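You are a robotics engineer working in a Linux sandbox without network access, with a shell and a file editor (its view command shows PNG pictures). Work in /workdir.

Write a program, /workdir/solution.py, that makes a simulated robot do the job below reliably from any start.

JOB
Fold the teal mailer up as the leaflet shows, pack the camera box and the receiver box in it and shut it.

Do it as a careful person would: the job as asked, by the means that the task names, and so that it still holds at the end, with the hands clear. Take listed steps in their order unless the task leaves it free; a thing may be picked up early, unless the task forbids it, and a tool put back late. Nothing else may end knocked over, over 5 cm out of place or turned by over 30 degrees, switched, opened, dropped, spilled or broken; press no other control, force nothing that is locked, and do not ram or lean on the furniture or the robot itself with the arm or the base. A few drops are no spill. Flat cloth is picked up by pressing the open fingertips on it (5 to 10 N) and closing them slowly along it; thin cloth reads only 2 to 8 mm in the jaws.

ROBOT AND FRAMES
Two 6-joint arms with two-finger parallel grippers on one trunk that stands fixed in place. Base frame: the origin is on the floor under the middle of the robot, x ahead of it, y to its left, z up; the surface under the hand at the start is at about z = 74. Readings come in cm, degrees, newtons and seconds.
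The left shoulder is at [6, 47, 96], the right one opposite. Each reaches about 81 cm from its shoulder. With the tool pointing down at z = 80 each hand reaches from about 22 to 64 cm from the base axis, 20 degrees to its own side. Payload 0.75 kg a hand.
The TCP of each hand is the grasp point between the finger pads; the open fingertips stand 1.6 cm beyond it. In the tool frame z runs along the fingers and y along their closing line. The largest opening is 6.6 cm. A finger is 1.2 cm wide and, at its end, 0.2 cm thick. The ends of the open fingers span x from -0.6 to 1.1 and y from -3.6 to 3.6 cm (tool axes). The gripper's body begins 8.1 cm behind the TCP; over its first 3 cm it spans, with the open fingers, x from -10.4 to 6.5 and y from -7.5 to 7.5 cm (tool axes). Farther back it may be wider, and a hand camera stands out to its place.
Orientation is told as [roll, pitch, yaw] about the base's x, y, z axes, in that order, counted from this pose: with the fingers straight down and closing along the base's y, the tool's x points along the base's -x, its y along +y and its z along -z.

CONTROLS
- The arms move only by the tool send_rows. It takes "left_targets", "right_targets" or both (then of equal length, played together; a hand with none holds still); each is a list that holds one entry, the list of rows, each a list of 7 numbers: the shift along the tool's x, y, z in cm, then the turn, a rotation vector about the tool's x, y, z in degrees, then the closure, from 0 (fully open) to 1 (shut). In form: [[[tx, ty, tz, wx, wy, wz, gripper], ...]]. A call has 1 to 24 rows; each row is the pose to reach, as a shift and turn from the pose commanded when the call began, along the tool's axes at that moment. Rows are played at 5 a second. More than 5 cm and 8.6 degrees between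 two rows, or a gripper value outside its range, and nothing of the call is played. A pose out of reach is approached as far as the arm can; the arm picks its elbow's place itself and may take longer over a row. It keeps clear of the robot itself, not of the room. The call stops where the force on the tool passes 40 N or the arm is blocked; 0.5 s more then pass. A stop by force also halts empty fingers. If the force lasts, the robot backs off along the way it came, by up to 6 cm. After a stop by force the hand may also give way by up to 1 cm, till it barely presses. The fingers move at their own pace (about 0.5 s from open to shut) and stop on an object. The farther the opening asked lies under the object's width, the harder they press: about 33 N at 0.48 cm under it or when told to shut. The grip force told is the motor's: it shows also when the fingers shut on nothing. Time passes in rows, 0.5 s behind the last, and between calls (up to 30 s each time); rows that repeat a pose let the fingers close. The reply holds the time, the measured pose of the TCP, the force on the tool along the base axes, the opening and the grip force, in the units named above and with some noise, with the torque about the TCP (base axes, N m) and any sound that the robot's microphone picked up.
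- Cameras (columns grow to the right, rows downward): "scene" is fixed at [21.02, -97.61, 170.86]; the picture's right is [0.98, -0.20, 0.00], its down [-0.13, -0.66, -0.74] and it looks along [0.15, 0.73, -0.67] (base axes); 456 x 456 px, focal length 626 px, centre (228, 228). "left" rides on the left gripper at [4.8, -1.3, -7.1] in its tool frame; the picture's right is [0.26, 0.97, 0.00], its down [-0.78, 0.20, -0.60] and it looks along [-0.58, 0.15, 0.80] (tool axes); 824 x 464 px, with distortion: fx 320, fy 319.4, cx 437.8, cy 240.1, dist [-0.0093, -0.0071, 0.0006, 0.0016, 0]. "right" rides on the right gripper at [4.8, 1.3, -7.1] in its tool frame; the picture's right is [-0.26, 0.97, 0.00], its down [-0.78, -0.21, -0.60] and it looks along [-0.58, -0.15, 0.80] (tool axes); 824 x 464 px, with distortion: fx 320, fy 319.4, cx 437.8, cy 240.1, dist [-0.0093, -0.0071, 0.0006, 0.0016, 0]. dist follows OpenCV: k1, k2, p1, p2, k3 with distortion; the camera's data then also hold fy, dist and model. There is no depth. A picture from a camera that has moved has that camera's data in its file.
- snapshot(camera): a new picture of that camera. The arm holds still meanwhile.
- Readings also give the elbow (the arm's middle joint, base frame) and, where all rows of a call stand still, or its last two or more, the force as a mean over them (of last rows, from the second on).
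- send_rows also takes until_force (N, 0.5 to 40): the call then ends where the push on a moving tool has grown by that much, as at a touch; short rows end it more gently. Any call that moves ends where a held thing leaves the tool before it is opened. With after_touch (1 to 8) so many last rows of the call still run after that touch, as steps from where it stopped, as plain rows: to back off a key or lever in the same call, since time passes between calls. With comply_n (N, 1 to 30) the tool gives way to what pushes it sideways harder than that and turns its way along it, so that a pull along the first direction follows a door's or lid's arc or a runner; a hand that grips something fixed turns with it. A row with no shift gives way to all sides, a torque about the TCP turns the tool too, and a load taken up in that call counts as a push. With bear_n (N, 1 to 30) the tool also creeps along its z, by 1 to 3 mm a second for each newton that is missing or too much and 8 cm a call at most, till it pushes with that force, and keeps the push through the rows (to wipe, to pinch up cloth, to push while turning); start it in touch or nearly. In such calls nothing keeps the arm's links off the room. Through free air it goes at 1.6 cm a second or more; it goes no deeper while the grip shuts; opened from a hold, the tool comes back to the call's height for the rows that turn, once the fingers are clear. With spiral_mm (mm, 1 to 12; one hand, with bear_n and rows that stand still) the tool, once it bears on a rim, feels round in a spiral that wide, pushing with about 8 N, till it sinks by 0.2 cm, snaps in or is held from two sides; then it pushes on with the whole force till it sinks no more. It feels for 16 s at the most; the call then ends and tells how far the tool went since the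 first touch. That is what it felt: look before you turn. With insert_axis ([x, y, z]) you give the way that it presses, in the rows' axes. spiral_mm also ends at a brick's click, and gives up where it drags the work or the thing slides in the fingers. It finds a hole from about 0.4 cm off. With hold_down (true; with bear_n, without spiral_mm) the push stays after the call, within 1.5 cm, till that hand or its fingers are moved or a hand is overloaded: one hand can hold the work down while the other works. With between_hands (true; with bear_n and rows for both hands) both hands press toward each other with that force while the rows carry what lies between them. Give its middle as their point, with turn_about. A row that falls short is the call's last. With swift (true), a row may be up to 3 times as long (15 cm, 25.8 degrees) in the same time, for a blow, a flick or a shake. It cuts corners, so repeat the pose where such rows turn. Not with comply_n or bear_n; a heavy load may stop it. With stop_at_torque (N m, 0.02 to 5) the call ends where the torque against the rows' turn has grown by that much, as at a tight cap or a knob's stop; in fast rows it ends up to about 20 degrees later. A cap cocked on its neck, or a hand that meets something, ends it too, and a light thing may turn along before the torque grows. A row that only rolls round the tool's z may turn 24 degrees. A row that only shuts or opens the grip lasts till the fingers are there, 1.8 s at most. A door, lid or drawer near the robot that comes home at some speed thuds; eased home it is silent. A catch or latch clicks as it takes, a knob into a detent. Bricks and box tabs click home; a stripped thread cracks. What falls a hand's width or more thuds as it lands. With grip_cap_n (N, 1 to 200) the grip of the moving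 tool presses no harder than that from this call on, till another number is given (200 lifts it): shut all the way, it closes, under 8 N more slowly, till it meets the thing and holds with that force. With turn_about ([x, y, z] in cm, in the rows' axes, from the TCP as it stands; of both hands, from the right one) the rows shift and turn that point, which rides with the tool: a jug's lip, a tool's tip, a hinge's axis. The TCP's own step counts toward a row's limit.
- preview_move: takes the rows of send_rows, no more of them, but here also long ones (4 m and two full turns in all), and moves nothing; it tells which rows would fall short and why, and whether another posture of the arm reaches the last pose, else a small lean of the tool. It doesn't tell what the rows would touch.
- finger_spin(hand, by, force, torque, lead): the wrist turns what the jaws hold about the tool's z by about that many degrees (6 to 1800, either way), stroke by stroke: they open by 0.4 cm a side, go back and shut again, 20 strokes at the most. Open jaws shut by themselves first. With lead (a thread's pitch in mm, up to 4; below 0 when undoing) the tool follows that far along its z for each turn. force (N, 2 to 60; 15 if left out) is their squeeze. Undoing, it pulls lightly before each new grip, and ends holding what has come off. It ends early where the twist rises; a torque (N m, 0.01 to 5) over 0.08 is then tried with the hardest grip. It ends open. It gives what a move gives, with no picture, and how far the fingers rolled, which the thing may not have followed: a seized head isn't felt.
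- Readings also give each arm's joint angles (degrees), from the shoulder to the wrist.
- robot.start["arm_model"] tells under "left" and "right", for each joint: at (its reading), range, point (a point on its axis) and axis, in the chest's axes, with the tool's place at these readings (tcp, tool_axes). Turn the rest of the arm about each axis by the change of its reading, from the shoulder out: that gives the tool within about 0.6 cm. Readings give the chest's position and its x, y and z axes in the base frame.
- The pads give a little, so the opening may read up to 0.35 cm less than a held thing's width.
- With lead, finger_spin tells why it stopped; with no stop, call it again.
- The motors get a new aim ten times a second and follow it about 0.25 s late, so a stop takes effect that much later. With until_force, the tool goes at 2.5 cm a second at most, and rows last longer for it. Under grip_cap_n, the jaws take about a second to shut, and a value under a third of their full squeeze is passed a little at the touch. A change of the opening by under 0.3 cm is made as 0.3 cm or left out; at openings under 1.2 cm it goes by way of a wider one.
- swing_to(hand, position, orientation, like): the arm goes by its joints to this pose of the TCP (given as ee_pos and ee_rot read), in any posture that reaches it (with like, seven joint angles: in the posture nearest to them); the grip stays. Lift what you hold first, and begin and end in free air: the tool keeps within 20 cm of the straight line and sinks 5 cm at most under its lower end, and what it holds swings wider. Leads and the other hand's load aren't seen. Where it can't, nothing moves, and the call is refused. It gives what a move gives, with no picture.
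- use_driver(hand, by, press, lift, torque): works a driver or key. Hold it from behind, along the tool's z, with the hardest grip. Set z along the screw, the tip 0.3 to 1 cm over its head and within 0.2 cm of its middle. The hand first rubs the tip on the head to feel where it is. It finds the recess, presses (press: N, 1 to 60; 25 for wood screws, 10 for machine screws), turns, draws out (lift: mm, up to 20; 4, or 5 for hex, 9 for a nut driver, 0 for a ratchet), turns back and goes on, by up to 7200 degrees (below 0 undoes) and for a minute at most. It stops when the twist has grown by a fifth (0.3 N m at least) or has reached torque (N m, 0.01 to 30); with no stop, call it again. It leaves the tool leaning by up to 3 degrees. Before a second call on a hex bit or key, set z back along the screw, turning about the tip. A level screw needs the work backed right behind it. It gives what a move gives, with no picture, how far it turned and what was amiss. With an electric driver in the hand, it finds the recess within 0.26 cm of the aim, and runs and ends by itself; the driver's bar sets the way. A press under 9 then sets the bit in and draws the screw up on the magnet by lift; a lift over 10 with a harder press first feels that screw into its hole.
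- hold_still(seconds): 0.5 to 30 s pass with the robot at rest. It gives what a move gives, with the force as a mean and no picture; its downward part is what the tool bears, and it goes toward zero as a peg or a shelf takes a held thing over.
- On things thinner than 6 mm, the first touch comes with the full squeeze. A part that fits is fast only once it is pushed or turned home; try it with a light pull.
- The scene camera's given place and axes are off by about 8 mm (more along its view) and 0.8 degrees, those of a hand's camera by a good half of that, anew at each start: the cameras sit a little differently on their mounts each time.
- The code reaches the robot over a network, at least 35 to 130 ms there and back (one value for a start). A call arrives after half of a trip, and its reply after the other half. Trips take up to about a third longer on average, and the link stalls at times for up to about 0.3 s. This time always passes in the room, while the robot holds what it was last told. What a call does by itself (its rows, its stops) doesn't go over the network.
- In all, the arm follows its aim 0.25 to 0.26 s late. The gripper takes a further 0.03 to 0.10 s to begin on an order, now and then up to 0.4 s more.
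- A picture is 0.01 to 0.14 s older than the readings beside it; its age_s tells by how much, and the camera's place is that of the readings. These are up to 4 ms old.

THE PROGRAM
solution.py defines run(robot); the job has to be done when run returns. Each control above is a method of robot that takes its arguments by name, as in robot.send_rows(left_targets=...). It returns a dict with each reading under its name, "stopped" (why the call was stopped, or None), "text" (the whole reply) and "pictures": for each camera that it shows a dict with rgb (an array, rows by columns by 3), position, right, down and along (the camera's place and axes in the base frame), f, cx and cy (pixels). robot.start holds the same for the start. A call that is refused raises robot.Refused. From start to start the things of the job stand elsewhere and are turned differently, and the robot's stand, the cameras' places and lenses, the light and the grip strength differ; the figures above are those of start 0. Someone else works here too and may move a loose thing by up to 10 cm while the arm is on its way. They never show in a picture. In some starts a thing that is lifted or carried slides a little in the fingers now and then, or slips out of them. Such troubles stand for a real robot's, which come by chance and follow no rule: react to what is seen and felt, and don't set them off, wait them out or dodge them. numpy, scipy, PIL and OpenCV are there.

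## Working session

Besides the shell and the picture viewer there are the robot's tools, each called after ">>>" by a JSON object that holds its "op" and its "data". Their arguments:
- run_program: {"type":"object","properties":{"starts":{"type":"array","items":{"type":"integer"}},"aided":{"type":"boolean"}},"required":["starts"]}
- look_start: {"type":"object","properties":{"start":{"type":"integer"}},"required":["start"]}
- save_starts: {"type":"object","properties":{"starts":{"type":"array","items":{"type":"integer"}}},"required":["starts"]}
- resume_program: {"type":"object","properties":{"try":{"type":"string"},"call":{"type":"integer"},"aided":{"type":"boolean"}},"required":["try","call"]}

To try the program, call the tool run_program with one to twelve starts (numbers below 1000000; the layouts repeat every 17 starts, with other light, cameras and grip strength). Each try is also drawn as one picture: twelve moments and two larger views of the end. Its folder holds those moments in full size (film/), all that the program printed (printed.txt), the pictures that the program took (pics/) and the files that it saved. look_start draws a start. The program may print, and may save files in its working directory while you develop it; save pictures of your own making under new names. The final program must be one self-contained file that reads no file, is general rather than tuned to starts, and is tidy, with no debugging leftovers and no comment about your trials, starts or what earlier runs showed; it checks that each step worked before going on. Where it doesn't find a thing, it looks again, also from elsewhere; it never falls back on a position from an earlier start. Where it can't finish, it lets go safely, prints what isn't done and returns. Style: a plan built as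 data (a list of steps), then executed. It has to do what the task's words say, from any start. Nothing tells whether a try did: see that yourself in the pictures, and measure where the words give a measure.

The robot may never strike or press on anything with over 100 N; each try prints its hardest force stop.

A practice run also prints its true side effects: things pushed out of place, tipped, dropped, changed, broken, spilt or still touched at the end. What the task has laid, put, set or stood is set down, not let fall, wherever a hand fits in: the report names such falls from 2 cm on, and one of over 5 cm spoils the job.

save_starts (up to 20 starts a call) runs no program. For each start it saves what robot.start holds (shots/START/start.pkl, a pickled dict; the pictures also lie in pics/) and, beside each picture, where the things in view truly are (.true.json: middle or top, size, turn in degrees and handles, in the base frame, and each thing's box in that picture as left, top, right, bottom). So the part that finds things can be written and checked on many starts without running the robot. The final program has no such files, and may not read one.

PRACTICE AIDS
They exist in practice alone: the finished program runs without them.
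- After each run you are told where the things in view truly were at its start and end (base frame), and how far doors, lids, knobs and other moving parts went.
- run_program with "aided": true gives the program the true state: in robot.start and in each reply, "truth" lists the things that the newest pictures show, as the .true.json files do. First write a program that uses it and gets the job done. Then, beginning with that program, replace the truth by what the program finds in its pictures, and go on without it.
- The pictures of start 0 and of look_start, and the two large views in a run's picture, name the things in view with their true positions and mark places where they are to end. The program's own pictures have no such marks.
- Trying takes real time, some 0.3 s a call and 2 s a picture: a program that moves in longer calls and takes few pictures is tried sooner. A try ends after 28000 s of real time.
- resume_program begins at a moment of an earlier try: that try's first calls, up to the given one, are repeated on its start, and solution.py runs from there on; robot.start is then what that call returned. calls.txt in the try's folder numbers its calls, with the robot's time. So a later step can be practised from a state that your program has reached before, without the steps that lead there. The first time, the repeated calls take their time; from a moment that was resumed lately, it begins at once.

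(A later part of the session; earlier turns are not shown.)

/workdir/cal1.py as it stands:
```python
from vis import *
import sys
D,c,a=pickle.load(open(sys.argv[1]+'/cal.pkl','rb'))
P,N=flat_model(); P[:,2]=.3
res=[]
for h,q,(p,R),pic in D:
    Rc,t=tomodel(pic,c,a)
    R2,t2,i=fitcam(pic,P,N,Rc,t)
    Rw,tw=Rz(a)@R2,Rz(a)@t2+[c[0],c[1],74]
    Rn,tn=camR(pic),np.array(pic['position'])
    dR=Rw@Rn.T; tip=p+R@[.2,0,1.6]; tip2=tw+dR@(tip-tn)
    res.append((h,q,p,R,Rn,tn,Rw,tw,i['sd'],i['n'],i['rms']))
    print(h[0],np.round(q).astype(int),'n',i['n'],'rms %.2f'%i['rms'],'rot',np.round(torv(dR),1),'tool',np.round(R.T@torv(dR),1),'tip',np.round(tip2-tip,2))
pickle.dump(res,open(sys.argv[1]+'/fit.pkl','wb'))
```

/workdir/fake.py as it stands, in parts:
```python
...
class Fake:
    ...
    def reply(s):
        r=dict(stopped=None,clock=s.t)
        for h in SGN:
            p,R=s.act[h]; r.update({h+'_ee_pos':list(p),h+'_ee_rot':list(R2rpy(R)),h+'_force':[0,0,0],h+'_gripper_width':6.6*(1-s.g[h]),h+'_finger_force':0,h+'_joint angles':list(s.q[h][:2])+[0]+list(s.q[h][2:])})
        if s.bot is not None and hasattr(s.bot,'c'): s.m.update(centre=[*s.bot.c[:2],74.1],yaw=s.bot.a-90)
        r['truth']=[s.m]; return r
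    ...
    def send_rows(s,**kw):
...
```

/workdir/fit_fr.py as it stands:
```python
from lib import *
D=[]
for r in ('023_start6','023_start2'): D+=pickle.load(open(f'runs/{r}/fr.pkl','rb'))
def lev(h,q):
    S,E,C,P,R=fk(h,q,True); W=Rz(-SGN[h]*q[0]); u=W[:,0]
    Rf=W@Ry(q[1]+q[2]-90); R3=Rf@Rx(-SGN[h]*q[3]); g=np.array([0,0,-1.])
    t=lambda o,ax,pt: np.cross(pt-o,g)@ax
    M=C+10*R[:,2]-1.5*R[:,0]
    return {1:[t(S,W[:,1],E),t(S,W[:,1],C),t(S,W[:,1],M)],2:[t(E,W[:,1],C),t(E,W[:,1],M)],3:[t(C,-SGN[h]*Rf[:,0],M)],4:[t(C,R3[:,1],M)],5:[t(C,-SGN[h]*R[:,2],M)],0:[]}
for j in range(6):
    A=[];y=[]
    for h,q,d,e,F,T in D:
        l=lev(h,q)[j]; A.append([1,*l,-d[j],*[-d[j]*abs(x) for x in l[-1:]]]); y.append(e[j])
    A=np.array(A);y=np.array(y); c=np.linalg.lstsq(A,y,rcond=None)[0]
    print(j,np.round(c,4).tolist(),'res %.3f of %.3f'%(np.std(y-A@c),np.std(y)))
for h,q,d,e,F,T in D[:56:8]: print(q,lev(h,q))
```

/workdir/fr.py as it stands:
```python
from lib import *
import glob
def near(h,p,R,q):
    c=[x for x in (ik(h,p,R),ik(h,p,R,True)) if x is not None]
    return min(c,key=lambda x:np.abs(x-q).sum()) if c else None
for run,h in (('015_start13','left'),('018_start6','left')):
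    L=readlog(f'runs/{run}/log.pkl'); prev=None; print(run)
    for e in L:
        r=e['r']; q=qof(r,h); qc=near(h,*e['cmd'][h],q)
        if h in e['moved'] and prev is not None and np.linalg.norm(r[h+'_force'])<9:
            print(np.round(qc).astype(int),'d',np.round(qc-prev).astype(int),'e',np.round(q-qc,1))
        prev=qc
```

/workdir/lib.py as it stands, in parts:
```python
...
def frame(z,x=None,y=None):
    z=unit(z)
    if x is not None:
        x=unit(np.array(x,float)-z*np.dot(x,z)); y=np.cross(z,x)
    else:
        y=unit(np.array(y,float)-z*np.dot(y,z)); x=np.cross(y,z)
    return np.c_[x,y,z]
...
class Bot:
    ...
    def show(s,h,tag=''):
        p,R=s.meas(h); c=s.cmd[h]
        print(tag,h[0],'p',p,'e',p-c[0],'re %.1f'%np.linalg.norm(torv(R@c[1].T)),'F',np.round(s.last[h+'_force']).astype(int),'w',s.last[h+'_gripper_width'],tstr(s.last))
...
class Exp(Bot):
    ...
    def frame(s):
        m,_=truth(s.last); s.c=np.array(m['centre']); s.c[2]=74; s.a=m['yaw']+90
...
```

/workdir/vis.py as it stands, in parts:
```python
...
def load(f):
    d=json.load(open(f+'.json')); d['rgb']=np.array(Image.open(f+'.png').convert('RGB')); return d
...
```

```bash
mkdir -p /workdir/src /workdir/old && cd /workdir && mv fr.py geo0.py st2.py stiff.py fit_fr.py cal1.py cal2.py cal3.py old/ && cat > src/a_base.py <<'E'
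"""Fold the teal mailer, pack the camera box and the receiver box in it and shut it.

Lengths are in cm, angles in degrees, forces in newtons.  The mailer frame has its origin on the
table under the middle of the mailer's floor, X toward the lid, Y to the left and Z up.
"""
from collections import namedtuple

import cv2
import numpy as np
from scipy import ndimage
from scipy.spatial.transform import Rotation

TABLE = 74.0
LEFT, RIGHT = 1, -1
EX, EY, EZ = np.eye(3)


class Trouble(Exception):
    """A move or a look did not go as planned."""


# ---------------------------------------------------------------------------------- geometry

def turn(vector):
    return Rotation.from_rotvec(vector, degrees=True).as_matrix()


def turn_vector(matrix):
    return Rotation.from_matrix(matrix).as_rotvec(degrees=True)


def axis_turn(axis, angle):
    c, s = np.cos(np.radians(angle)), np.sin(np.radians(angle))
    i, j = (axis + 1) % 3, (axis + 2) % 3
    matrix = np.eye(3)
    matrix[i, i], matrix[i, j], matrix[j, i], matrix[j, j] = c, -s, s, c
    return matrix


def rx(angle):
    return axis_turn(0, angle)


def ry(angle):
    return axis_turn(1, angle)


def rz(angle):
    return axis_turn(2, angle)


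def cos(angle):
    return np.cos(np.radians(angle))


def sin(angle):
    return np.sin(np.radians(angle))


def bearing(vector):
    return np.degrees(np.arctan2(vector[1], vector[0]))


def wrap(angle, period=360):
    return (angle + period / 2) % period - period / 2


def vec(*values):
    return np.array(values, float)


def robust_fit(residuals, x, mean, spread, scale, rounds=4):
    """Gauss-Newton with Cauchy weights and a Gaussian prior; returns the fit and its spread."""
    x, prior = np.array(x, float), np.diag(1 / np.asarray(spread, float) ** 2)
    for _ in range(rounds):
        r = residuals(x)
        jacobian = np.array([(residuals(x + d) - r) / 0.01 for d in 0.01 * np.eye(len(x))]).T
        weighted = jacobian / (scale ** 2 + r ** 2)[:, None]
        normal = weighted.T @ jacobian + prior
        x -= np.linalg.solve(normal, weighted.T @ r + prior @ (x - mean))
    return x, np.sqrt(np.diag(np.linalg.inv(normal)))


# -------------------------------------------------------------------------------------- arms

FINGERS_DOWN = np.diag([-1.0, 1.0, -1.0])
FLANGE = np.array([[0.0, 0.0, 1.0], [0.0, 1.0, 0.0], [-1.0, 0.0, 0.0]])
UPPER_ARM, ELBOW_OFFSET, FOREARM, HAND = 30.594, 11.31, 30.0, 20.0
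JOINT_RANGE = np.array([[-175, 175], [-104, 70], [2, 178], [-175, 175], [-105, 126], [-175, 175]])
JOINT_STIFFNESS = vec(66, 210, 210, 40, 150, 10)      # N m per radian
OPEN = 6.6
TIP = vec(0.22, 0, 1.57)                              # between the fingertips, in the tool frame

# A goal for a hand: the tool's point `tip` goes to `point`, with these axes and this opening,
# while the hand pushes with the force `push`.
Goal = namedtuple("Goal", "point axes opening tip push", defaults=(None, TIP, np.zeros(3)))


def tool(heading, lean=0, spin=0):
    """Tool axes with the fingers pointing `lean` off straight down, toward `heading`."""
    return rz(heading) @ ry(-lean) @ FINGERS_DOWN @ rz(spin)


class Arm:
    """Kinematics of one arm, with its calibration and a model of its soft, sticky joints."""

    def __init__(self, side, chest):
        self.side, self.name = side, "left" if side == LEFT else "right"
        self.shoulder = np.array(chest, float) + vec(6, 47 * side, 0)
        self.offsets, self.shift = np.zeros(6), np.zeros(3)
        self.camera_error = np.zeros(6)
        self.trim, self.slack = np.zeros(6), np.zeros(6)
        self.opening, self.push = OPEN, np.zeros(3)
        self.joints = self.aim = self.command = None

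    def chain(self, q):
        """Points on the six joint axes, their directions, and the pose of the tool."""
        waist = rz(-self.side * q[0])
        elbow = self.shoulder + waist @ ry(q[1] + ELBOW_OFFSET) @ EZ * UPPER_ARM
        forearm = waist @ ry(q[1] + q[2] - 90)
        wrist = elbow + forearm[:, 0] * FOREARM
        rolled = forearm @ rx(-self.side * q[3])
        axes = rolled @ ry(q[4]) @ rx(-self.side * q[5]) @ FLANGE
        points = np.array([self.shoulder, self.shoulder, elbow, wrist, wrist, wrist])
        directions = np.array([-self.side * EZ, waist[:, 1], waist[:, 1], -self.side * forearm[:, 0],
                               rolled[:, 1], -self.side * axes[:, 2]])
        return points, directions, (wrist + HAND * axes[:, 2], axes)

    def read_pose(self, q):
        """The tool's pose as the robot reckons it from its joints."""
        return self.chain(q)[2]

    def true_pose(self, q):
        point, axes = self.read_pose(q + self.offsets)
        return point + self.shift, axes

    def solve(self, point, axes, near):
        """The joint readings nearest to `near` that truly put the tool at this pose."""
        reach = point - self.shift - HAND * axes[:, 2] - self.shoulder
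        length = np.linalg.norm(reach)
        if length > UPPER_ARM + FOREARM - 0.6:
            raise Trouble("a pose is out of the %s arm's reach" % self.name)
        lift = np.arccos((UPPER_ARM ** 2 + length ** 2 - FOREARM ** 2) / (2 * UPPER_ARM * length))
        bend = np.arccos((UPPER_ARM ** 2 + FOREARM ** 2 - length ** 2) / (2 * UPPER_ARM * FOREARM))
        q1 = np.degrees(np.arccos(reach[2] / length) - lift) - ELBOW_OFFSET
        q2 = 180 - np.degrees(bend) + ELBOW_OFFSET
        wrist = (rz(bearing(reach)) @ ry(q1 + q2 - 90)).T @ axes @ FLANGE.T
        u, v, w = Rotation.from_matrix(wrist).as_euler("XYX", degrees=True)
        options = [vec(-self.side * bearing(reach), q1, q2, wrap(-self.side * (u + flip)),
                       sign * v, wrap(-self.side * (w + flip))) - self.offsets
                   for sign, flip in ((1, 0), (-1, 180))]
        return min(options, key=lambda q: np.abs(q - near).sum())

    def command_for(self, q, push):
        """The pose to command so that the joints come to q against sag, friction and the push."""
        points, directions, (point, axes) = self.chain(q)
        lever = np.cross(point - 10 * axes[:, 2] - points, -EZ)
        weight = (lever * directions).sum(1)
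        sag = vec(0, 0.025, 0.004, 0, 0, 0) * weight
        friction = vec(0.13, 0.08, 0.33, 0.17, 0.18, 0.05) + vec(0, 0.014, 0, 0, 0, 0) * abs(weight)
        torque = (np.cross(point + TIP[2] * axes[:, 2] - points, push) * directions).sum(1) / 100
        self.slack = np.clip(self.slack + (q - self.aim) / 0.15, -1, 1)
        self.aim, self.push = q, push
        lead = np.degrees(torque / JOINT_STIFFNESS) + friction * self.slack - sag + self.trim
        return self.read_pose(q + lead)

    def at(self, tip=TIP):
        """Where a point of the tool truly is."""
        point, axes = self.true_pose(self.joints)
        return point + axes @ tip

    def aimed(self, tip=TIP):
        """The goal that the hand was last sent to."""
        point, axes = self.true_pose(self.aim)
        return Goal(point + axes @ tip, axes, self.opening, tip, self.push)


class Body:
    """Both arms: turns goals in the base frame into rows and plays them."""

    def __init__(self, robot):
        self.robot = robot
        self.arms = {side: Arm(side, robot.start["chest position"]) for side in (LEFT, RIGHT)}
        self.take(robot.start)
        self.restart()

    def take(self, reply):
        self.reply = reply
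        for arm in self.arms.values():
            arm.joints = np.delete(np.array(reply[arm.name + "_joint angles"], float), 2)

    def restart(self):
        """Go on from where the arms are, as the robot does after a stop."""
        for arm in self.arms.values():
            arm.aim, arm.push, arm.trim = arm.joints, np.zeros(3), np.zeros(6)
            arm.command = arm.read_pose(arm.joints)

    def anchor(self, arm):
        """Give the hand an absolute command, so that the commanded pose is known exactly."""
        arm.command = point, axes = arm.command_for(arm.aim, np.zeros(3))
        angles = Rotation.from_matrix(axes @ FINGERS_DOWN).as_euler("xyz", degrees=True)
        self.take(self.robot.swing_to(hand=arm.name, position=point.tolist(), orientation=angles.tolist(),
                                      like=np.insert(arm.aim, 2, 0).tolist()))

    def play(self, paths, **options):
        """Play equally long lists of (joints, opening, push), one for each moving arm."""
        for first in range(0, len(next(iter(paths.values()))), 24):
            targets = {}
            for arm, path in paths.items():
                origin, axes = arm.command
                rows = []
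                for q, arm.opening, push in path[first:first + 24]:
                    arm.command = arm.command_for(q, push)
                    rows.append([*(axes.T @ (arm.command[0] - origin)).tolist(),
                                 *turn_vector(axes.T @ arm.command[1]).tolist(),
                                 float(np.clip(1 - arm.opening / OPEN, 0, 1))])
                targets[arm.name + "_targets"] = [rows]
            self.take(self.robot.send_rows(**targets, **options))
            short = [key for key, value in self.reply.items() if "out of reach" in key and value]
            if self.reply["stopped"] or short:
                self.restart()
                raise Trouble("a move was cut short: %s" % (self.reply["stopped"] or short[0]))

    @staticmethod
    def trace(arm, goals, step, swing):
        """Rows that lead the tool through the goals in straight lines."""
        q, opening, push, path = arm.aim, arm.opening, arm.push, []
        for goal in goals:
            point, axes = arm.true_pose(q)
            point = point + axes @ goal.tip
            twist = turn_vector(axes.T @ goal.axes)
            width = opening if goal.opening is None else goal.opening
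            count = 1 + int(max(np.linalg.norm(goal.point - point) / step, np.linalg.norm(twist) / swing,
                                np.linalg.norm(goal.push - push) / 4) - 1e-3)
            for k in np.arange(1, count + 1) / count:
                turned = axes @ turn(k * twist)
                q = arm.solve(point + k * (goal.point - point) - turned @ goal.tip, turned, q)
                path.append((q, opening + k * (width - opening), push + k * (goal.push - push)))
            opening, push = width, goal.push
        return path

    def move(self, plans, step=2.0, swing=5.0, dwell=0, **options):
        """Lead each arm in `plans` through its list of goals."""
        paths = {arm: self.trace(arm, goals, step, swing) for arm, goals in plans.items()}
        count = max(map(len, paths.values())) + dwell
        self.play({arm: path + path[-1:] * (count - len(path)) for arm, path in paths.items()}, **options)

    def sweep(self, targets, opening=None):
        """Take each arm to its target joints along a straight line in joint space."""
        def rows_needed(arm, q):
            poses = [arm.read_pose(arm.aim + k * (q - arm.aim)) for k in np.linspace(0, 1, 9)]
            return max(max(np.linalg.norm(b[0] - a[0]) / 3.2, np.linalg.norm(turn_vector(a[1].T @ b[1])) / 6.5)
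                       for a, b in zip(poses, poses[1:])) * 8

        count = 1 + int(max(rows_needed(arm, q) for arm, q in targets.items()))
        self.play({arm: [(arm.aim + k / count * (q - arm.aim), arm.opening if opening is None else opening,
                          np.zeros(3)) for k in range(1, count + 1)] for arm, q in targets.items()})

    def settle(self, *arms, within=0.12):
        """Trim away what is left between aim and reading; for hands in free air only."""
        for _ in range(3):
            off = [arm for arm in arms if np.linalg.norm(arm.at() - arm.aimed().point) > within]
            if not off:
                break
            for arm in off:
                arm.trim = np.clip(arm.trim + 0.9 * (arm.aim - arm.joints), -1.5, 1.5)
            self.play({arm: [(arm.aim, arm.opening, arm.push)] for arm in off})
E
cat > src/b_model.py <<'E'


# ------------------------------------------------------------------------------ the mailer

CARD = 0.3


def arc(x, y, radius, start, end, count):
    return [(x + radius * cos(a), y + radius * sin(a)) for a in np.linspace(start, end, count)]


def mirrored(half):
    return half + [(x, -y) for x, y in reversed(half)]


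# A panel of the flat blank: its parent, a point on its crease, the crease's axis, its outline.
Panel = namedtuple("Panel", "parent pivot axis outline")


def blank_panels():
    panels = {
        "floor": Panel(None, (0, 0), EZ, mirrored([(-5.65, 9.33), (5.65, 9.33)])),
        "front": Panel("floor", (-5.65, 0), EY,
                       mirrored(arc(-11.9, 0, 1, 15, 90, 4) + [(-11.9, 8.97), (-5.65, 8.97)])),
        "back": Panel("floor", (5.65, 0), -EY, mirrored([(5.65, 8.97), (11.95, 8.97)])),
        "lid": Panel("back", (11.95, 0), -EY, mirrored([(11.95, 8.2), (23.0, 8.2)])),
        "tuck": Panel("lid", (23.0, 0), -EY, mirrored([(23.0, 7.7)] + arc(26.55, 5.7, 2, 90, 0, 4))),
    }
    ear = [(5.97, 8.97), (6.03, 13.6), (6.3, 14.15), (10.25, 14.15), (11.55, 11.7), (11.7, 8.97)]
    wing = [(12.1, 8.2), (12.6, 9.75), (13.55, 11.15), (15.05, 12.5), (16.8, 13.55), (20.4, 13.55), (22.15, 8.2)]
    for side in (LEFT, RIGHT):
        for name, parent, crease, outline in (
                ("front ear", "front", 9.0, [(-x, y) for x, y in ear]),
                ("back ear", "back", 9.0, ear),
                ("wing", "lid", 8.17, wing),
                ("outer", "floor", 9.33, [(-5.8, 9.33), (-5.8, 15.63), (5.8, 15.63), (5.8, 9.33)]),
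                ("top", ("outer", side), 15.63, [(-5.33, 15.63), (-5.33, 16.3), (5.33, 16.3), (5.33, 15.63)]),
                ("inner", ("top", side), 16.3, [(-5.33, 16.3), (-5.13, 22.43), (5.13, 22.43), (5.33, 16.3)])):
            panels[name, side] = Panel(parent, (0, side * crease), side * EX, [(x, side * y) for x, y in outline])
    return panels


PANELS = blank_panels()


class Mailer:
    """Where the mailer lies (x, y, yaw) and how far each panel is folded."""

    def __init__(self, place, folds=None):
        self.place = np.array(place, float)
        self.folds = {name: 0.0 for name in PANELS} if folds is None else dict(folds)

    @property
    def axes(self):
        return rz(self.place[2])

    def to_base(self, points):
        return np.asarray(points, float) @ self.axes.T + vec(*self.place[:2], TABLE)

    def from_base(self, points):
        return (np.asarray(points, float) - vec(*self.place[:2], TABLE)) @ self.axes

    def frames(self):
        """For each panel, the turn and shift that take the flat blank's points to the base frame."""
        frames = {None: (self.axes, vec(*self.place[:2], TABLE))}
        for name, panel in PANELS.items():
            axes, origin = frames[panel.parent]
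            pivot, index = vec(*panel.pivot, CARD / 2), int(np.abs(panel.axis).argmax())
            folded = axes @ axis_turn(index, panel.axis[index] * self.folds[name])
            frames[name] = folded, origin + (axes - folded) @ pivot
        return frames


def edge_samples(outline, step=0.6, margin=0.3):
    """Points along an outline, and the outward normal at each."""
    corners = np.array(outline, float)
    following = np.roll(corners, -1, 0)
    sense = np.sign((corners[:, 0] * following[:, 1] - corners[:, 1] * following[:, 0]).sum())
    points, normals = [], []
    for a, b in zip(corners, following):
        length = np.linalg.norm(b - a)
        count = int((length - 2 * margin) / step + 1) if length > 2 * margin else 0
        along = (b - a) / length
        for k in range(count):
            points.append((a + b) / 2 + along * step * (k - (count - 1) / 2))
            normals.append(sense * vec(along[1], -along[0]))
    return np.array(points), np.array(normals)


def free_edges():
    """Samples of all cut edges: the panel of each, its point and its normal in the flat blank."""
    owners, points, normals = [], [], []
    shapes = {name: np.array(panel.outline, np.float32) for name, panel in PANELS.items()}
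    for name, panel in PANELS.items():
        joined = [other for other in PANELS if name == PANELS[other].parent or other == panel.parent]
        for point, normal in zip(*edge_samples(panel.outline)):
            beyond = tuple(point + 0.1 * normal)
            if all(cv2.pointPolygonTest(shapes[other], beyond, False) < 0 for other in joined):
                owners.append(list(PANELS).index(name))
                points.append([*point, 0])
                normals.append([*normal, 0])
    return np.array(owners), np.array(points), np.array(normals)


EDGE_OWNER, EDGE_POINT, EDGE_NORMAL = free_edges()
E
cat > src/c_vision.py <<'E'


# ------------------------------------------------------------------------------------ vision

class View:
    """A picture, what its colours say, and where its camera is."""

    def __init__(self, picture):
        self.lens = (picture["f"], picture.get("fy", picture["f"]), picture["cx"] - 0.5, picture["cy"] - 0.5)
        self.distortion = picture.get("dist", np.zeros(5))
        self.origin = np.array(picture["position"], float)
        self.axes = np.array([picture["right"], picture["down"], picture["along"]], float).T
        self.rgb = cv2.GaussianBlur(np.asarray(picture["rgb"], np.float32), (0, 0), 0.7)
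        red, green, blue = cv2.split(self.rgb)
        self.light = self.rgb.mean(2)
        self.tint = green - red
        teal = (self.tint > 0.3 * self.light) & (self.tint > 14) & (blue - red > 0.5 * self.tint) & (blue < 1.35 * green)
        plain = (self.tint < 0.15 * self.light) & (self.light > 85)
        self.evidence = teal.astype(np.float32) - plain

    def project(self, points, pose=None):
        origin, axes = pose or (self.origin, self.axes)
        local = (np.asarray(points, float) - origin) @ axes
        depth = np.maximum(local[..., 2], 1e-3)
        x, y = local[..., 0] / depth, local[..., 1] / depth
        k1, k2, p1, p2, k3 = self.distortion
        r = np.minimum(x * x + y * y, 4)
        gain = 1 + k1 * r + k2 * r ** 2 + k3 * r ** 3
        x, y = (x * gain + 2 * p1 * x * y + p2 * (r + 2 * x * x), y * gain + p1 * (r + 2 * y * y) + 2 * p2 * x * y)
        fx, fy, cx, cy = self.lens
        return np.stack([fx * x + cx, fy * y + cy], -1)

    def moved(self, error):
        """The camera's pose after a shift and a turn in its own axes."""
        return self.origin + self.axes @ error[:3], self.axes @ turn(error[3:])


def sample(image, pixels):
    pixels = np.clip(pixels, -9999, 9999).astype(np.float32)
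    return cv2.remap(image, pixels[..., 0], pixels[..., 1], cv2.INTER_LINEAR)


def stack_frames(mailer):
    frames = mailer.frames()
    return np.array([frames[name][0] for name in PANELS]), np.array([frames[name][1] for name in PANELS])


def place_points(mailer, owners, points):
    axes, origins = stack_frames(mailer)
    return np.einsum("nij,nj->ni", axes[owners], points) + origins[owners]


# Edge samples of the mailer matched in a picture: their panels, their points in the flat blank,
# the pixels where they were found and the edges' normals there.
Matches = namedtuple("Matches", "owners points pixels normals")


def match_outline(view, mailer, reach, pose=None):
    """Look for the step from teal to table within `reach` pixels of each cut edge."""
    origin, axes = pose or (view.origin, view.axes)
    turns, origins = stack_frames(mailer)
    inside_seen = ((origin - origins) * turns[:, :, 2]).sum(1) > CARD / 2
    flat = EDGE_POINT + np.outer(inside_seen[EDGE_OWNER] * CARD, EZ)
    points, outward, along = (place_points(mailer, EDGE_OWNER, flat + 0.05 * step)
                              for step in (0, EDGE_NORMAL, np.cross(EDGE_NORMAL, EZ)))
    pixels = view.project(points, pose)
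    normals = (view.project(along, pose) - pixels)[:, ::-1] * vec(-1, 1)
    normals /= np.linalg.norm(normals, axis=1)[:, None] + 1e-9
    normals *= np.sign(((view.project(outward, pose) - pixels) * normals).sum(1))[:, None]
    steps = np.arange(-reach - 5, reach + 5.1, 0.5)
    lines = pixels[:, None] + normals[:, None] * steps[None, :, None]
    tint, evidence = sample(view.tint, lines), sample(view.evidence, lines)
    drop = tint[:, 8:-12] - tint[:, 12:-8]
    score = np.where((evidence[:, 4:-16] > 0.5) & (evidence[:, 20:] < -0.5), drop, 0)
    rows = np.arange(len(points))
    best = np.argmax(score * np.exp(-0.5 * (steps[10:-10] / reach) ** 2), 1).clip(1, drop.shape[1] - 2)
    a, b, c = drop[rows, best - 1], drop[rows, best], drop[rows, best + 1]
    found = steps[10:-10][best] + 0.5 * np.clip(0.5 * (a - c) / np.minimum(a - 2 * b + c, -1e-3), -1, 1)
    good = (score[rows, best] > 6) & ((points - origin) @ axes[:, 2] > 2)
    return Matches(EDGE_OWNER[good], flat[good], (pixels + normals * found[:, None])[good], normals[good])


def misfit(view, matches, points, pose=None):
    """How many pixels each matched edge lies from where `points` would show."""
    return ((view.project(points, pose) - matches.pixels) * matches.normals).sum(1)


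def find_blank(view, centre=(36, 0, 0), shift=24, yaw=90, cell=0.5):
    """The best place of the flat blank near `centre`, and the share of its area that confirms it."""
    half = 32
    span = np.arange(-shift - half, shift + half + cell / 2, cell)
    x, y = np.meshgrid(centre[0] + span, centre[1] + span, indexing="ij")
    grid = np.stack([x, y, np.full_like(x, TABLE + CARD)], -1)
    ground = sample(view.evidence, view.project(grid)) * ((grid - view.origin) @ view.axes[:, 2] > 2)
    size, best = int(2 * half / cell) + 1, (-np.inf, None)
    for angle in centre[2] + np.arange(-yaw, yaw + 1, 2):
        shape = np.zeros((size, size), np.uint8)
        for panel in PANELS.values():
            corners = (np.array(panel.outline) @ rz(angle)[:2, :2].T + half)[:, ::-1] / cell
            cv2.fillPoly(shape, [np.round(corners * 16).astype(np.int32)], 1, shift=4)
        rim = cv2.dilate(shape, np.ones((9, 9), np.uint8)) - shape
        scores = cv2.matchTemplate(ground.astype(np.float32), shape.astype(np.float32) - rim, cv2.TM_CCORR)
        i, j = np.unravel_index(scores.argmax(), scores.shape)
        if scores[i, j] / (shape.sum() + rim.sum()) > best[0]:
            best = (scores[i, j] / (shape.sum() + rim.sum()),
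                    vec(centre[0] - shift + i * cell, centre[1] - shift + j * cell, angle))
    return best[1], best[0]


def locate_camera(view, mailer, start=np.zeros(6), reaches=(24, 12, 6, 3, 3)):
    """The correction of the camera's pose that fits the mailer's outline, and the matches."""
    error = start
    for reach in reaches:
        matches = match_outline(view, mailer, reach, view.moved(error))
        points = place_points(mailer, matches.owners, matches.points)
        if len(points) < 25:
            return None, None
        error, _ = robust_fit(lambda e: misfit(view, matches, points, view.moved(e)),
                              error, start, [2] * 3 + [3] * 3, reach / 3)
    if np.median(np.abs(misfit(view, matches, points, view.moved(error)))) > 0.8:
        return None, None
    return error, matches


def fingertip_pixels(views, mount):
    """The two fingertips' corners in pictures of one open hand, whose camera is at `mount`."""
    light = np.percentile([view.rgb.max(2) for view in views], 80, axis=0)
    middle, far = views[0].project([TIP, 100 * EZ], mount)
    dark = ndimage.binary_opening(light < 0.35 * np.median(light[:100]) + 30)
    labels, _ = ndimage.label(dark)
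    fingers = np.argwhere(np.isin(labels, labels[-2:][dark[-2:]]))[:, ::-1].astype(float)
    across = (fingers - middle) @ vec(far[1] - middle[1], middle[0] - far[0])
    tips = []
    for half in (fingers[across > 0], fingers[across < 0]):
        distance = np.linalg.norm(half - far, axis=1)
        tips.append(half[distance < distance.min() + 1].mean(0))
    return np.array(tips)


FINGER_CORNERS = np.array([[0.68, -3.33, 1.55], [0.68, 3.33, 1.55]])


def calibrate(arms, shots, mailer):
    """Fit the arms' joint offsets, their cameras' mounts and the blank's place to pictures of it.

    shots[arm] lists (view, matches, joints, mount), with the camera's nominal mount on the tool."""
    tips = {arm: fingertip_pixels([shot[0] for shot in shots[arm]], shots[arm][0][3]) for arm in arms}

    def residuals(x):
        mailer.place, result = x[:3], []
        for arm, own in zip(arms, x[3:].reshape(2, 15)):
            arm.offsets, arm.shift, arm.camera_error = own[:6], own[6:9], own[9:]
            for view, matches, joints, mount in shots[arm]:
                if matches is not None:
                    result.append(misfit(view, matches, mailer.to_base(matches.points),
                                         camera_pose(arm, joints, mount)) / 3)
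            result.append((view.project(FINGER_CORNERS, true_mount(arm, mount)) - tips[arm]).ravel())
        return np.concatenate(result)

    mean = np.r_[mailer.place, np.zeros(30)]
    spread = [3, 3, 5] + 2 * ([1, 1, 1, 2.5, 2.5, 2.5] + [0.3] * 3 + [0.7] * 3 + [0.5] * 3)
    x = mean
    for scale in (20, 5, 1.5, 0.5):
        x, _ = robust_fit(residuals, x, mean, spread, scale, rounds=2)
    return 3 * np.median(np.abs(residuals(x)))


def true_mount(arm, mount):
    return mount[0] + arm.camera_error[:3], turn(arm.camera_error[3:]) @ mount[1]


def camera_pose(arm, joints, mount):
    (point, axes), (offset, facing) = arm.true_pose(joints), true_mount(arm, mount)
    return point + axes @ offset, axes @ facing
E
cat > build.py <<'E'
import glob
src=''.join(open(f).read() for f in sorted(glob.glob('/workdir/src/*.py')))
open('/workdir/work.py','w').write(src)
E
python3 build.py && cat > t1.py <<'E'
import pickle,time,sys
from work import *
np.set_printoptions(precision=2,suppress=True,linewidth=200)
D,c,a=pickle.load(open('runs/025_start6/cal.pkl','rb'))
print(len(EDGE_OWNER))
arms=[Arm(s,[0,0,96]) for s in (1,-1)]; S={arm:[] for arm in arms}; m=Mailer([c[0]+1.5,c[1]-1.5,a+1]); t=time.time()
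for h,q,_,pic in D:
    arm=arms[h=='right']; v=View(pic); p,R=arm.read_pose(q); mount=(R.T@(v.origin-p),R.T@v.axes)
    pl,sc=find_blank(v,m.place,6,10); e,mt=locate_camera(v,Mailer(pl))
    S[arm].append((v,mt,q,mount))
    if mt is None: print('fail',h,q,pl,sc)
print('t',time.time()-t)
ref=None
for sel in (range(16),range(0,5),range(5,10),range(10,15)):
    m=Mailer([c[0]+1.5,c[1]-1.5,a+1]); r=calibrate(arms,{arm:[S[arm][i] for i in sel] for arm in arms},m)
    tips=np.array([[m.from_base(arm.true_pose(vec(*q))[0]) for q in ([55,30,100,0,50,0],[40,45,80,0,60,90],[30,25,120,60,50,-60],[70,30,110,-40,60,30])] for arm in arms])
    if ref is None:
        ref=tips
        for arm in arms: print(arm.offsets,arm.shift,arm.camera_error,fingertip_pixels([s[0] for s in S[arm]],S[arm][0][3]).ravel(),S[arm][0][0].project(FINGER_CORNERS,true_mount(arm,S[arm][0][3])).ravel())
    print('res %.2f'%r,m.place,np.linalg.norm(tips-ref,axis=2).ravel(),'t %.0f'%(time.time()-t))
E
python3 t1.py
```

```text
329
t 1.5944929122924805
[-0.72 -0.13  0.68  2.42  0.66 -0.06] [ 0.06 -0.06  0.39] [ 0.81 -0.71 -0.73  0.48  0.07  0.  ] [357.  169.  551.6 216.8] [357.01 176.35 551.82 222.44]
[ 0.32 -0.28  0.6  -1.44  1.68 -1.63] [-0.05  0.06  0.  ] [-0.45 -0.01  1.1   0.3   0.05 -0.02] [311.  208.5 558.8 151.8] [312.63 209.4  559.2  150.51]
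res 0.35 [ 32.93   1.42 -14.34] [0. 0. 0. 0. 0. 0. 0. 0.] t 4
res 0.32 [ 33.02   1.37 -14.39] [0.05 0.08 0.04 0.06 0.03 0.01 0.02 0.04] t 4
res 0.28 [ 32.98   1.36 -14.37] [0.23 0.26 0.32 0.22 0.17 0.17 0.18 0.16] t 5
res 0.34 [ 32.92   1.33 -14.39] [0.11 0.09 0.13 0.14 0.04 0.03 0.04 0.05] t 5
```

```bash
cd /workdir && python3 - <<'E'
import re
s=open('src/a_base.py').read()
s=s.replace("self.offsets, self.shift = np.zeros(6), np.zeros(3)","self.offsets, self.shift, self.tool_shift = np.zeros(6), np.zeros(3), np.zeros(3)")
s=s.replace("return point + self.shift, axes","return point + self.shift + axes @ self.tool_shift, axes")
s=s.replace("reach = point - self.shift - HAND * axes[:, 2] - self.shoulder","reach = point - self.shift - axes @ (HAND * EZ + self.tool_shift) - self.shoulder")
open('src/a_base.py','w').write(s)
s=open('src/c_vision.py').read()
s=s.replace("x[3:].reshape(2, 15)","x[3:].reshape(2, 18)").replace("arm.offsets, arm.shift, arm.camera_error = own[:6], own[6:9], own[9:]","arm.offsets, arm.shift, arm.tool_shift, arm.camera_error = np.split(own, [6, 9, 12])")
s=s.replace("np.zeros(30)]","np.zeros(36)]").replace("+ [0.3] * 3 + [0.7] * 3","+ [0.3] * 3 + [0.15] * 3 + [0.7] * 3")
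open('src/c_vision.py','w').write(s)
E
python3 build.py; sed -i 's/print(arm.offsets,arm.shift,/print(arm.offsets,arm.shift,arm.tool_shift,/' t1.py; python3 t1.py
```

```text
329
t 1.4331567287445068
[-0.72 -0.12  0.68  2.42  0.66 -0.2 ] [ 0.06 -0.05  0.39] [ 0.19 -0.11  0.11] [ 0.61 -0.62 -0.84  0.47  0.07 -0.15] [357.  169.  551.6 216.8] [355.3  168.31 550.7  215.67]
[ 0.32 -0.29  0.6  -1.44  1.67 -1.1 ] [-0.05  0.05  0.01] [ 0.17 -0.07  0.04] [-0.61  0.02  1.06  0.29  0.05 -0.55] [311.  208.5 558.8 151.8] [307.55 203.24 555.99 145.29]
res 0.34 [ 32.93   1.42 -14.33] [0. 0. 0. 0. 0. 0. 0. 0.] t 3
res 0.32 [ 33.01   1.38 -14.39] [0.16 0.21 0.15 0.16 0.22 0.22 0.21 0.21] t 4
res 0.26 [ 33.04   1.36 -14.35] [0.15 0.26 0.26 0.08 0.2  0.1  0.21 0.24] t 4
res 0.31 [ 32.81   1.29 -14.33] [0.17 0.25 0.16 0.13 0.16 0.21 0.16 0.13] t 5
```

```bash
cd /workdir && python3 - <<'E'
s=open('src/a_base.py').read()
s=s.replace('''    def __init__(self, side, chest):
        self.side, self.name = side, "left" if side == LEFT else "right"
        self.shoulder = np.array(chest, float) + vec(6, 47 * side, 0)
''','''    def __init__(self, side, start):
        self.side, self.name = side, "left" if side == LEFT else "right"
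        self.shoulder = np.array(start["chest position"], float) + vec(6, 47 * side, 0)
        axes = Rotation.from_euler("xyz", start[self.name + "_ee_rot"], degrees=True).as_matrix() @ FINGERS_DOWN
        camera = start["pictures"][self.name]
        self.mount = (axes.T @ np.subtract(camera["position"], start[self.name + "_ee_pos"]),
                      axes.T @ np.array([camera["right"], camera["down"], camera["along"]], float).T)
''')
s=s.replace('''    def solve(self, point, axes, near):
        """The joint readings nearest to `near` that truly put the tool at this pose."""
        reach = point - self.shift - axes @ (HAND * EZ + self.tool_shift) - self.shoulder
''','''    def true_mount(self):
        return self.mount[0] + self.camera_error[:3], turn(self.camera_error[3:]) @ self.mount[1]

    def camera_pose(self, q):
        (point, axes), (offset, facing) = self.true_pose(q), self.true_mount()
        return point + axes @ offset, axes @ facing

    def solve(self, point, axes, near):
        """The joint readings nearest to `near` that truly put the tool at this pose."""
        return self.invert(point - self.shift - axes @ self.tool_shift, axes, near + self.offsets) - self.offsets

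    def invert(self, point, axes, near):
        """The inverse of read_pose."""
        reach = point - HAND * axes[:, 2] - self.shoulder
''')
s=s.replace("sign * v, wrap(-self.side * (w + flip))) - self.offsets\n                   for sign","sign * v, wrap(-self.side * (w + flip))) for sign")
s=s.replace('Arm(side, robot.start["chest position"])','Arm(side, robot.start)')
open('src/a_base.py','w').write(s)
s=open('src/c_vision.py').read()
s=s[:s.index("def calibrate(")]+'''def calibrate(shots, mailer):
    """Fit the arms' joint offsets, their cameras' mounts and the blank's place to pictures of it.

    `shots` lists (view, matches) for each arm.  Returns the typical misfit in pixels."""
    tips = {arm: fingertip_pixels([view for view, _ in own], arm.mount) for arm, own in shots.items()}

    def residuals(x):
        mailer.place, result = x[:3], []
        for (arm, own), values in zip(shots.items(), x[3:].reshape(2, 18)):
            arm.offsets, arm.shift, arm.tool_shift, arm.camera_error = np.split(values, [6, 9, 12])
            result.append((own[0][0].project(FINGER_CORNERS, arm.true_mount()) - tips[arm]).ravel())
            result += [misfit(view, matches, mailer.to_base(matches.points), arm.camera_pose(view.joints)) / 3
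                       for view, matches in own if matches is not None]
        return np.concatenate(result)

    mean = np.r_[mailer.place, np.zeros(36)]
    spread = [3, 3, 5] + 2 * ([1, 1, 1, 2.5, 2.5, 2.5] + [0.3] * 3 + [0.1] * 3 + [0.7] * 3 + [0.5] * 3)
    x = mean
    for scale in (20, 5, 1.5, 0.7):
        x, _ = robust_fit(residuals, x, mean, spread, scale, rounds=2)
    return 3 * np.median(np.abs(residuals(x)))
'''
s=s.replace('''    def __init__(self, picture):
''','''    def __init__(self, picture, arm=None):
''').replace('''        self.rgb = cv2''','''        if arm:
            axes = self.axes @ arm.mount[1].T
            self.joints = arm.invert(self.origin - axes @ arm.mount[0], axes, arm.joints)
            self.origin, self.axes = arm.camera_pose(self.joints)
        self.rgb = cv2''')
open('src/c_vision.py','w').write(s)
E
python3 build.py; cat > t1.py <<'E'
import pickle,time,sys
from work import *
np.set_printoptions(precision=2,suppress=True,linewidth=200)
D,c,a=pickle.load(open('runs/025_start6/cal.pkl','rb')); st=pickle.load(open('shots/6/start.pkl','rb'))
arms=[Arm(s,st) for s in (1,-1)]; S={arm:[] for arm in arms}; m=Mailer([c[0]+1.5,c[1]-1.5,a+1]); t=time.time()
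for h,q,_,pic in D:
    arm=arms[h=='right']; arm.joints=q; v=View(pic,arm)
    pl,sc=find_blank(v,m.place,6,10); e,mt=locate_camera(v,Mailer(pl))
    S[arm].append((v,mt))
    if mt is None: print('fail',h,q,pl,sc)
ref=None
for sel in (range(16),range(0,5),range(5,10),range(10,15)):
    m=Mailer([c[0]+1.5,c[1]-1.5,a+1]); r=calibrate({arm:[S[arm][i] for i in sel] for arm in arms},m)
    tips=np.array([[m.from_base(arm.true_pose(vec(*q))[0]) for q in ([55,30,100,0,50,0],[40,45,80,0,60,90],[30,25,120,60,50,-60],[70,30,110,-40,60,30])] for arm in arms])
    if ref is None:
        ref=tips
        for arm in arms: print(arm.offsets,arm.shift,arm.tool_shift,arm.camera_error,fingertip_pixels([s[0] for s in S[arm]],arm.mount).ravel(),S[arm][0][0].project(FINGER_CORNERS,arm.true_mount()).ravel())
    print('res %.2f'%r,m.place,np.linalg.norm(tips-ref,axis=2).ravel(),'t %.0f'%(time.time()-t))
E
python3 t1.py
```

```text
[-0.72 -0.12  0.66  2.41  0.68 -0.15] [ 0.06 -0.06  0.36] [ 0.15 -0.03  0.14] [ 0.65 -0.69 -0.9   0.47  0.07 -0.1 ] [357.  169.  551.6 216.8] [356.74 169.36 551.83 217.05]
[ 0.31 -0.28  0.59 -1.45  1.67 -1.18] [-0.05  0.06  0.01] [0.   0.05 0.02] [-0.44 -0.1   1.09  0.29  0.05 -0.48] [311.  208.5 558.8 151.8] [311.05 208.78 558.7  151.61]
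res 0.35 [ 32.94   1.42 -14.33] [0. 0. 0. 0. 0. 0. 0. 0.] t 4
res 0.32 [ 33.03   1.39 -14.38] [0.07 0.08 0.07 0.1  0.03 0.03 0.04 0.04] t 4
res 0.27 [ 33.05   1.35 -14.34] [0.08 0.15 0.17 0.17 0.06 0.05 0.07 0.1 ] t 5
res 0.32 [ 32.83   1.31 -14.29] [0.1  0.18 0.09 0.13 0.02 0.05 0.04 0.03] t 5
```

```bash
cd /workdir && cat > t2.py <<'E'
import pickle
from work import *
np.set_printoptions(precision=2,suppress=True,linewidth=200)
st=pickle.load(open('shots/6/start.pkl','rb')); arm=Arm(1,st); rng=np.random.default_rng(0)
def setx(v): arm.offsets, arm.shift, arm.tool_shift, arm.camera_error = np.split(v, [6, 9, 12])
def J(f):
    setx(np.zeros(18)); a=f(); o=[]
    for d in np.eye(18)*.01:
        setx(d); b=f(); o.append(np.r_[b[0]-a[0],turn_vector(b[1]@a[1].T)]/.01)
    setx(np.zeros(18)); return np.array(o).T
C=[]
while len(C)<400:
    p=vec(rng.uniform(26,47),rng.uniform(-2,30),rng.uniform(85,93)); R=tool(rng.uniform(-150,20),rng.uniform(-20,65))@rz(rng.uniform(-120,120))
    try: q=arm.solve(p,R,vec(40,20,100,0,60,0))
    except Trouble: continue
    if q[4]<25 or abs(q[5])>125 or abs(q[3])>80 or (np.minimum(q-JOINT_RANGE[:,0],JOINT_RANGE[:,1]-q)<12).any() or q[2]<55: continue
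    c,A=arm.camera_pose(q); a=A[:,2]
    if a[2]>-.55 or np.linalg.norm((c+a*(74-c[2])/a[2]-[37,3,74])[:2])>9 or (p-20*R[:,2])[0]>50: continue
    j=J(lambda:arm.camera_pose(q))/vec(.04,.04,.04,.1,.1,.1)[:,None]; C.append((q,j.T@j))
W=[J(lambda:arm.true_pose(vec(*q))) for q in ([55,30,100,0,50,0],[40,45,80,0,60,90],[30,25,120,60,50,-60],[70,30,110,-40,60,30],[40,20,125,30,25,-30],[40,55,80,40,-30,-30])]
P0=np.diag(1/vec(1,1,1,2.5,2.5,2.5,.3,.3,.3,.1,.1,.1,.03,.03,.03,.3,.3,.3)**2)
def cost(S):
    V=np.linalg.inv(P0+sum(C[i][1] for i in S)); return np.sqrt(np.mean([np.trace(w[:3]@V@w[:3].T) for w in W]))
S=list(range(6))
for _ in range(3):
    for k in range(6): S[k]=min((i for i in range(len(C)) if i not in S[:k]+S[k+1:]),key=lambda i:cost(S[:k]+[i]+S[k+1:]))
print(cost(S),cost(range(6)))
for i in sorted(S,key=lambda i:C[i][0][5]): print(np.round(C[i][0]).astype(int).tolist(),arm.true_pose(C[i][0])[0],arm.true_pose(C[i][0])[1][:,2])
print(arm.solve(vec(22,38,105),tool(-30),vec(40,20,100,0,60,0)))
E
python3 t2.py
```

```text
0.0713202994406317 0.08219914226460288
[21, 26, 95, 21, 61, -116] [45.02 25.51 86.14] [-0.12 -0.3  -0.95]
[17, 16, 130, 80, 63, -43] [32.62 20.77 88.81] [-0.14 -0.88 -0.46]
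[57, -15, 145, -56, 36, -12] [30.03 27.89 91.53] [ 0.62 -0.07 -0.78]
[62, 48, 55, -11, 86, 33] [33.9   2.54 85.39] [ 0.1   0.23 -0.97]
[61, 47, 57, -8, 88, 45] [33.4   3.9  85.36] [ 0.02  0.25 -0.97]
[69, 27, 81, -15, 57, 113] [29.35 -0.57 91.62] [ 0.3  -0.16 -0.94]
[ 29.38 -33.65 122.33   0.    91.32  -0.62]
```

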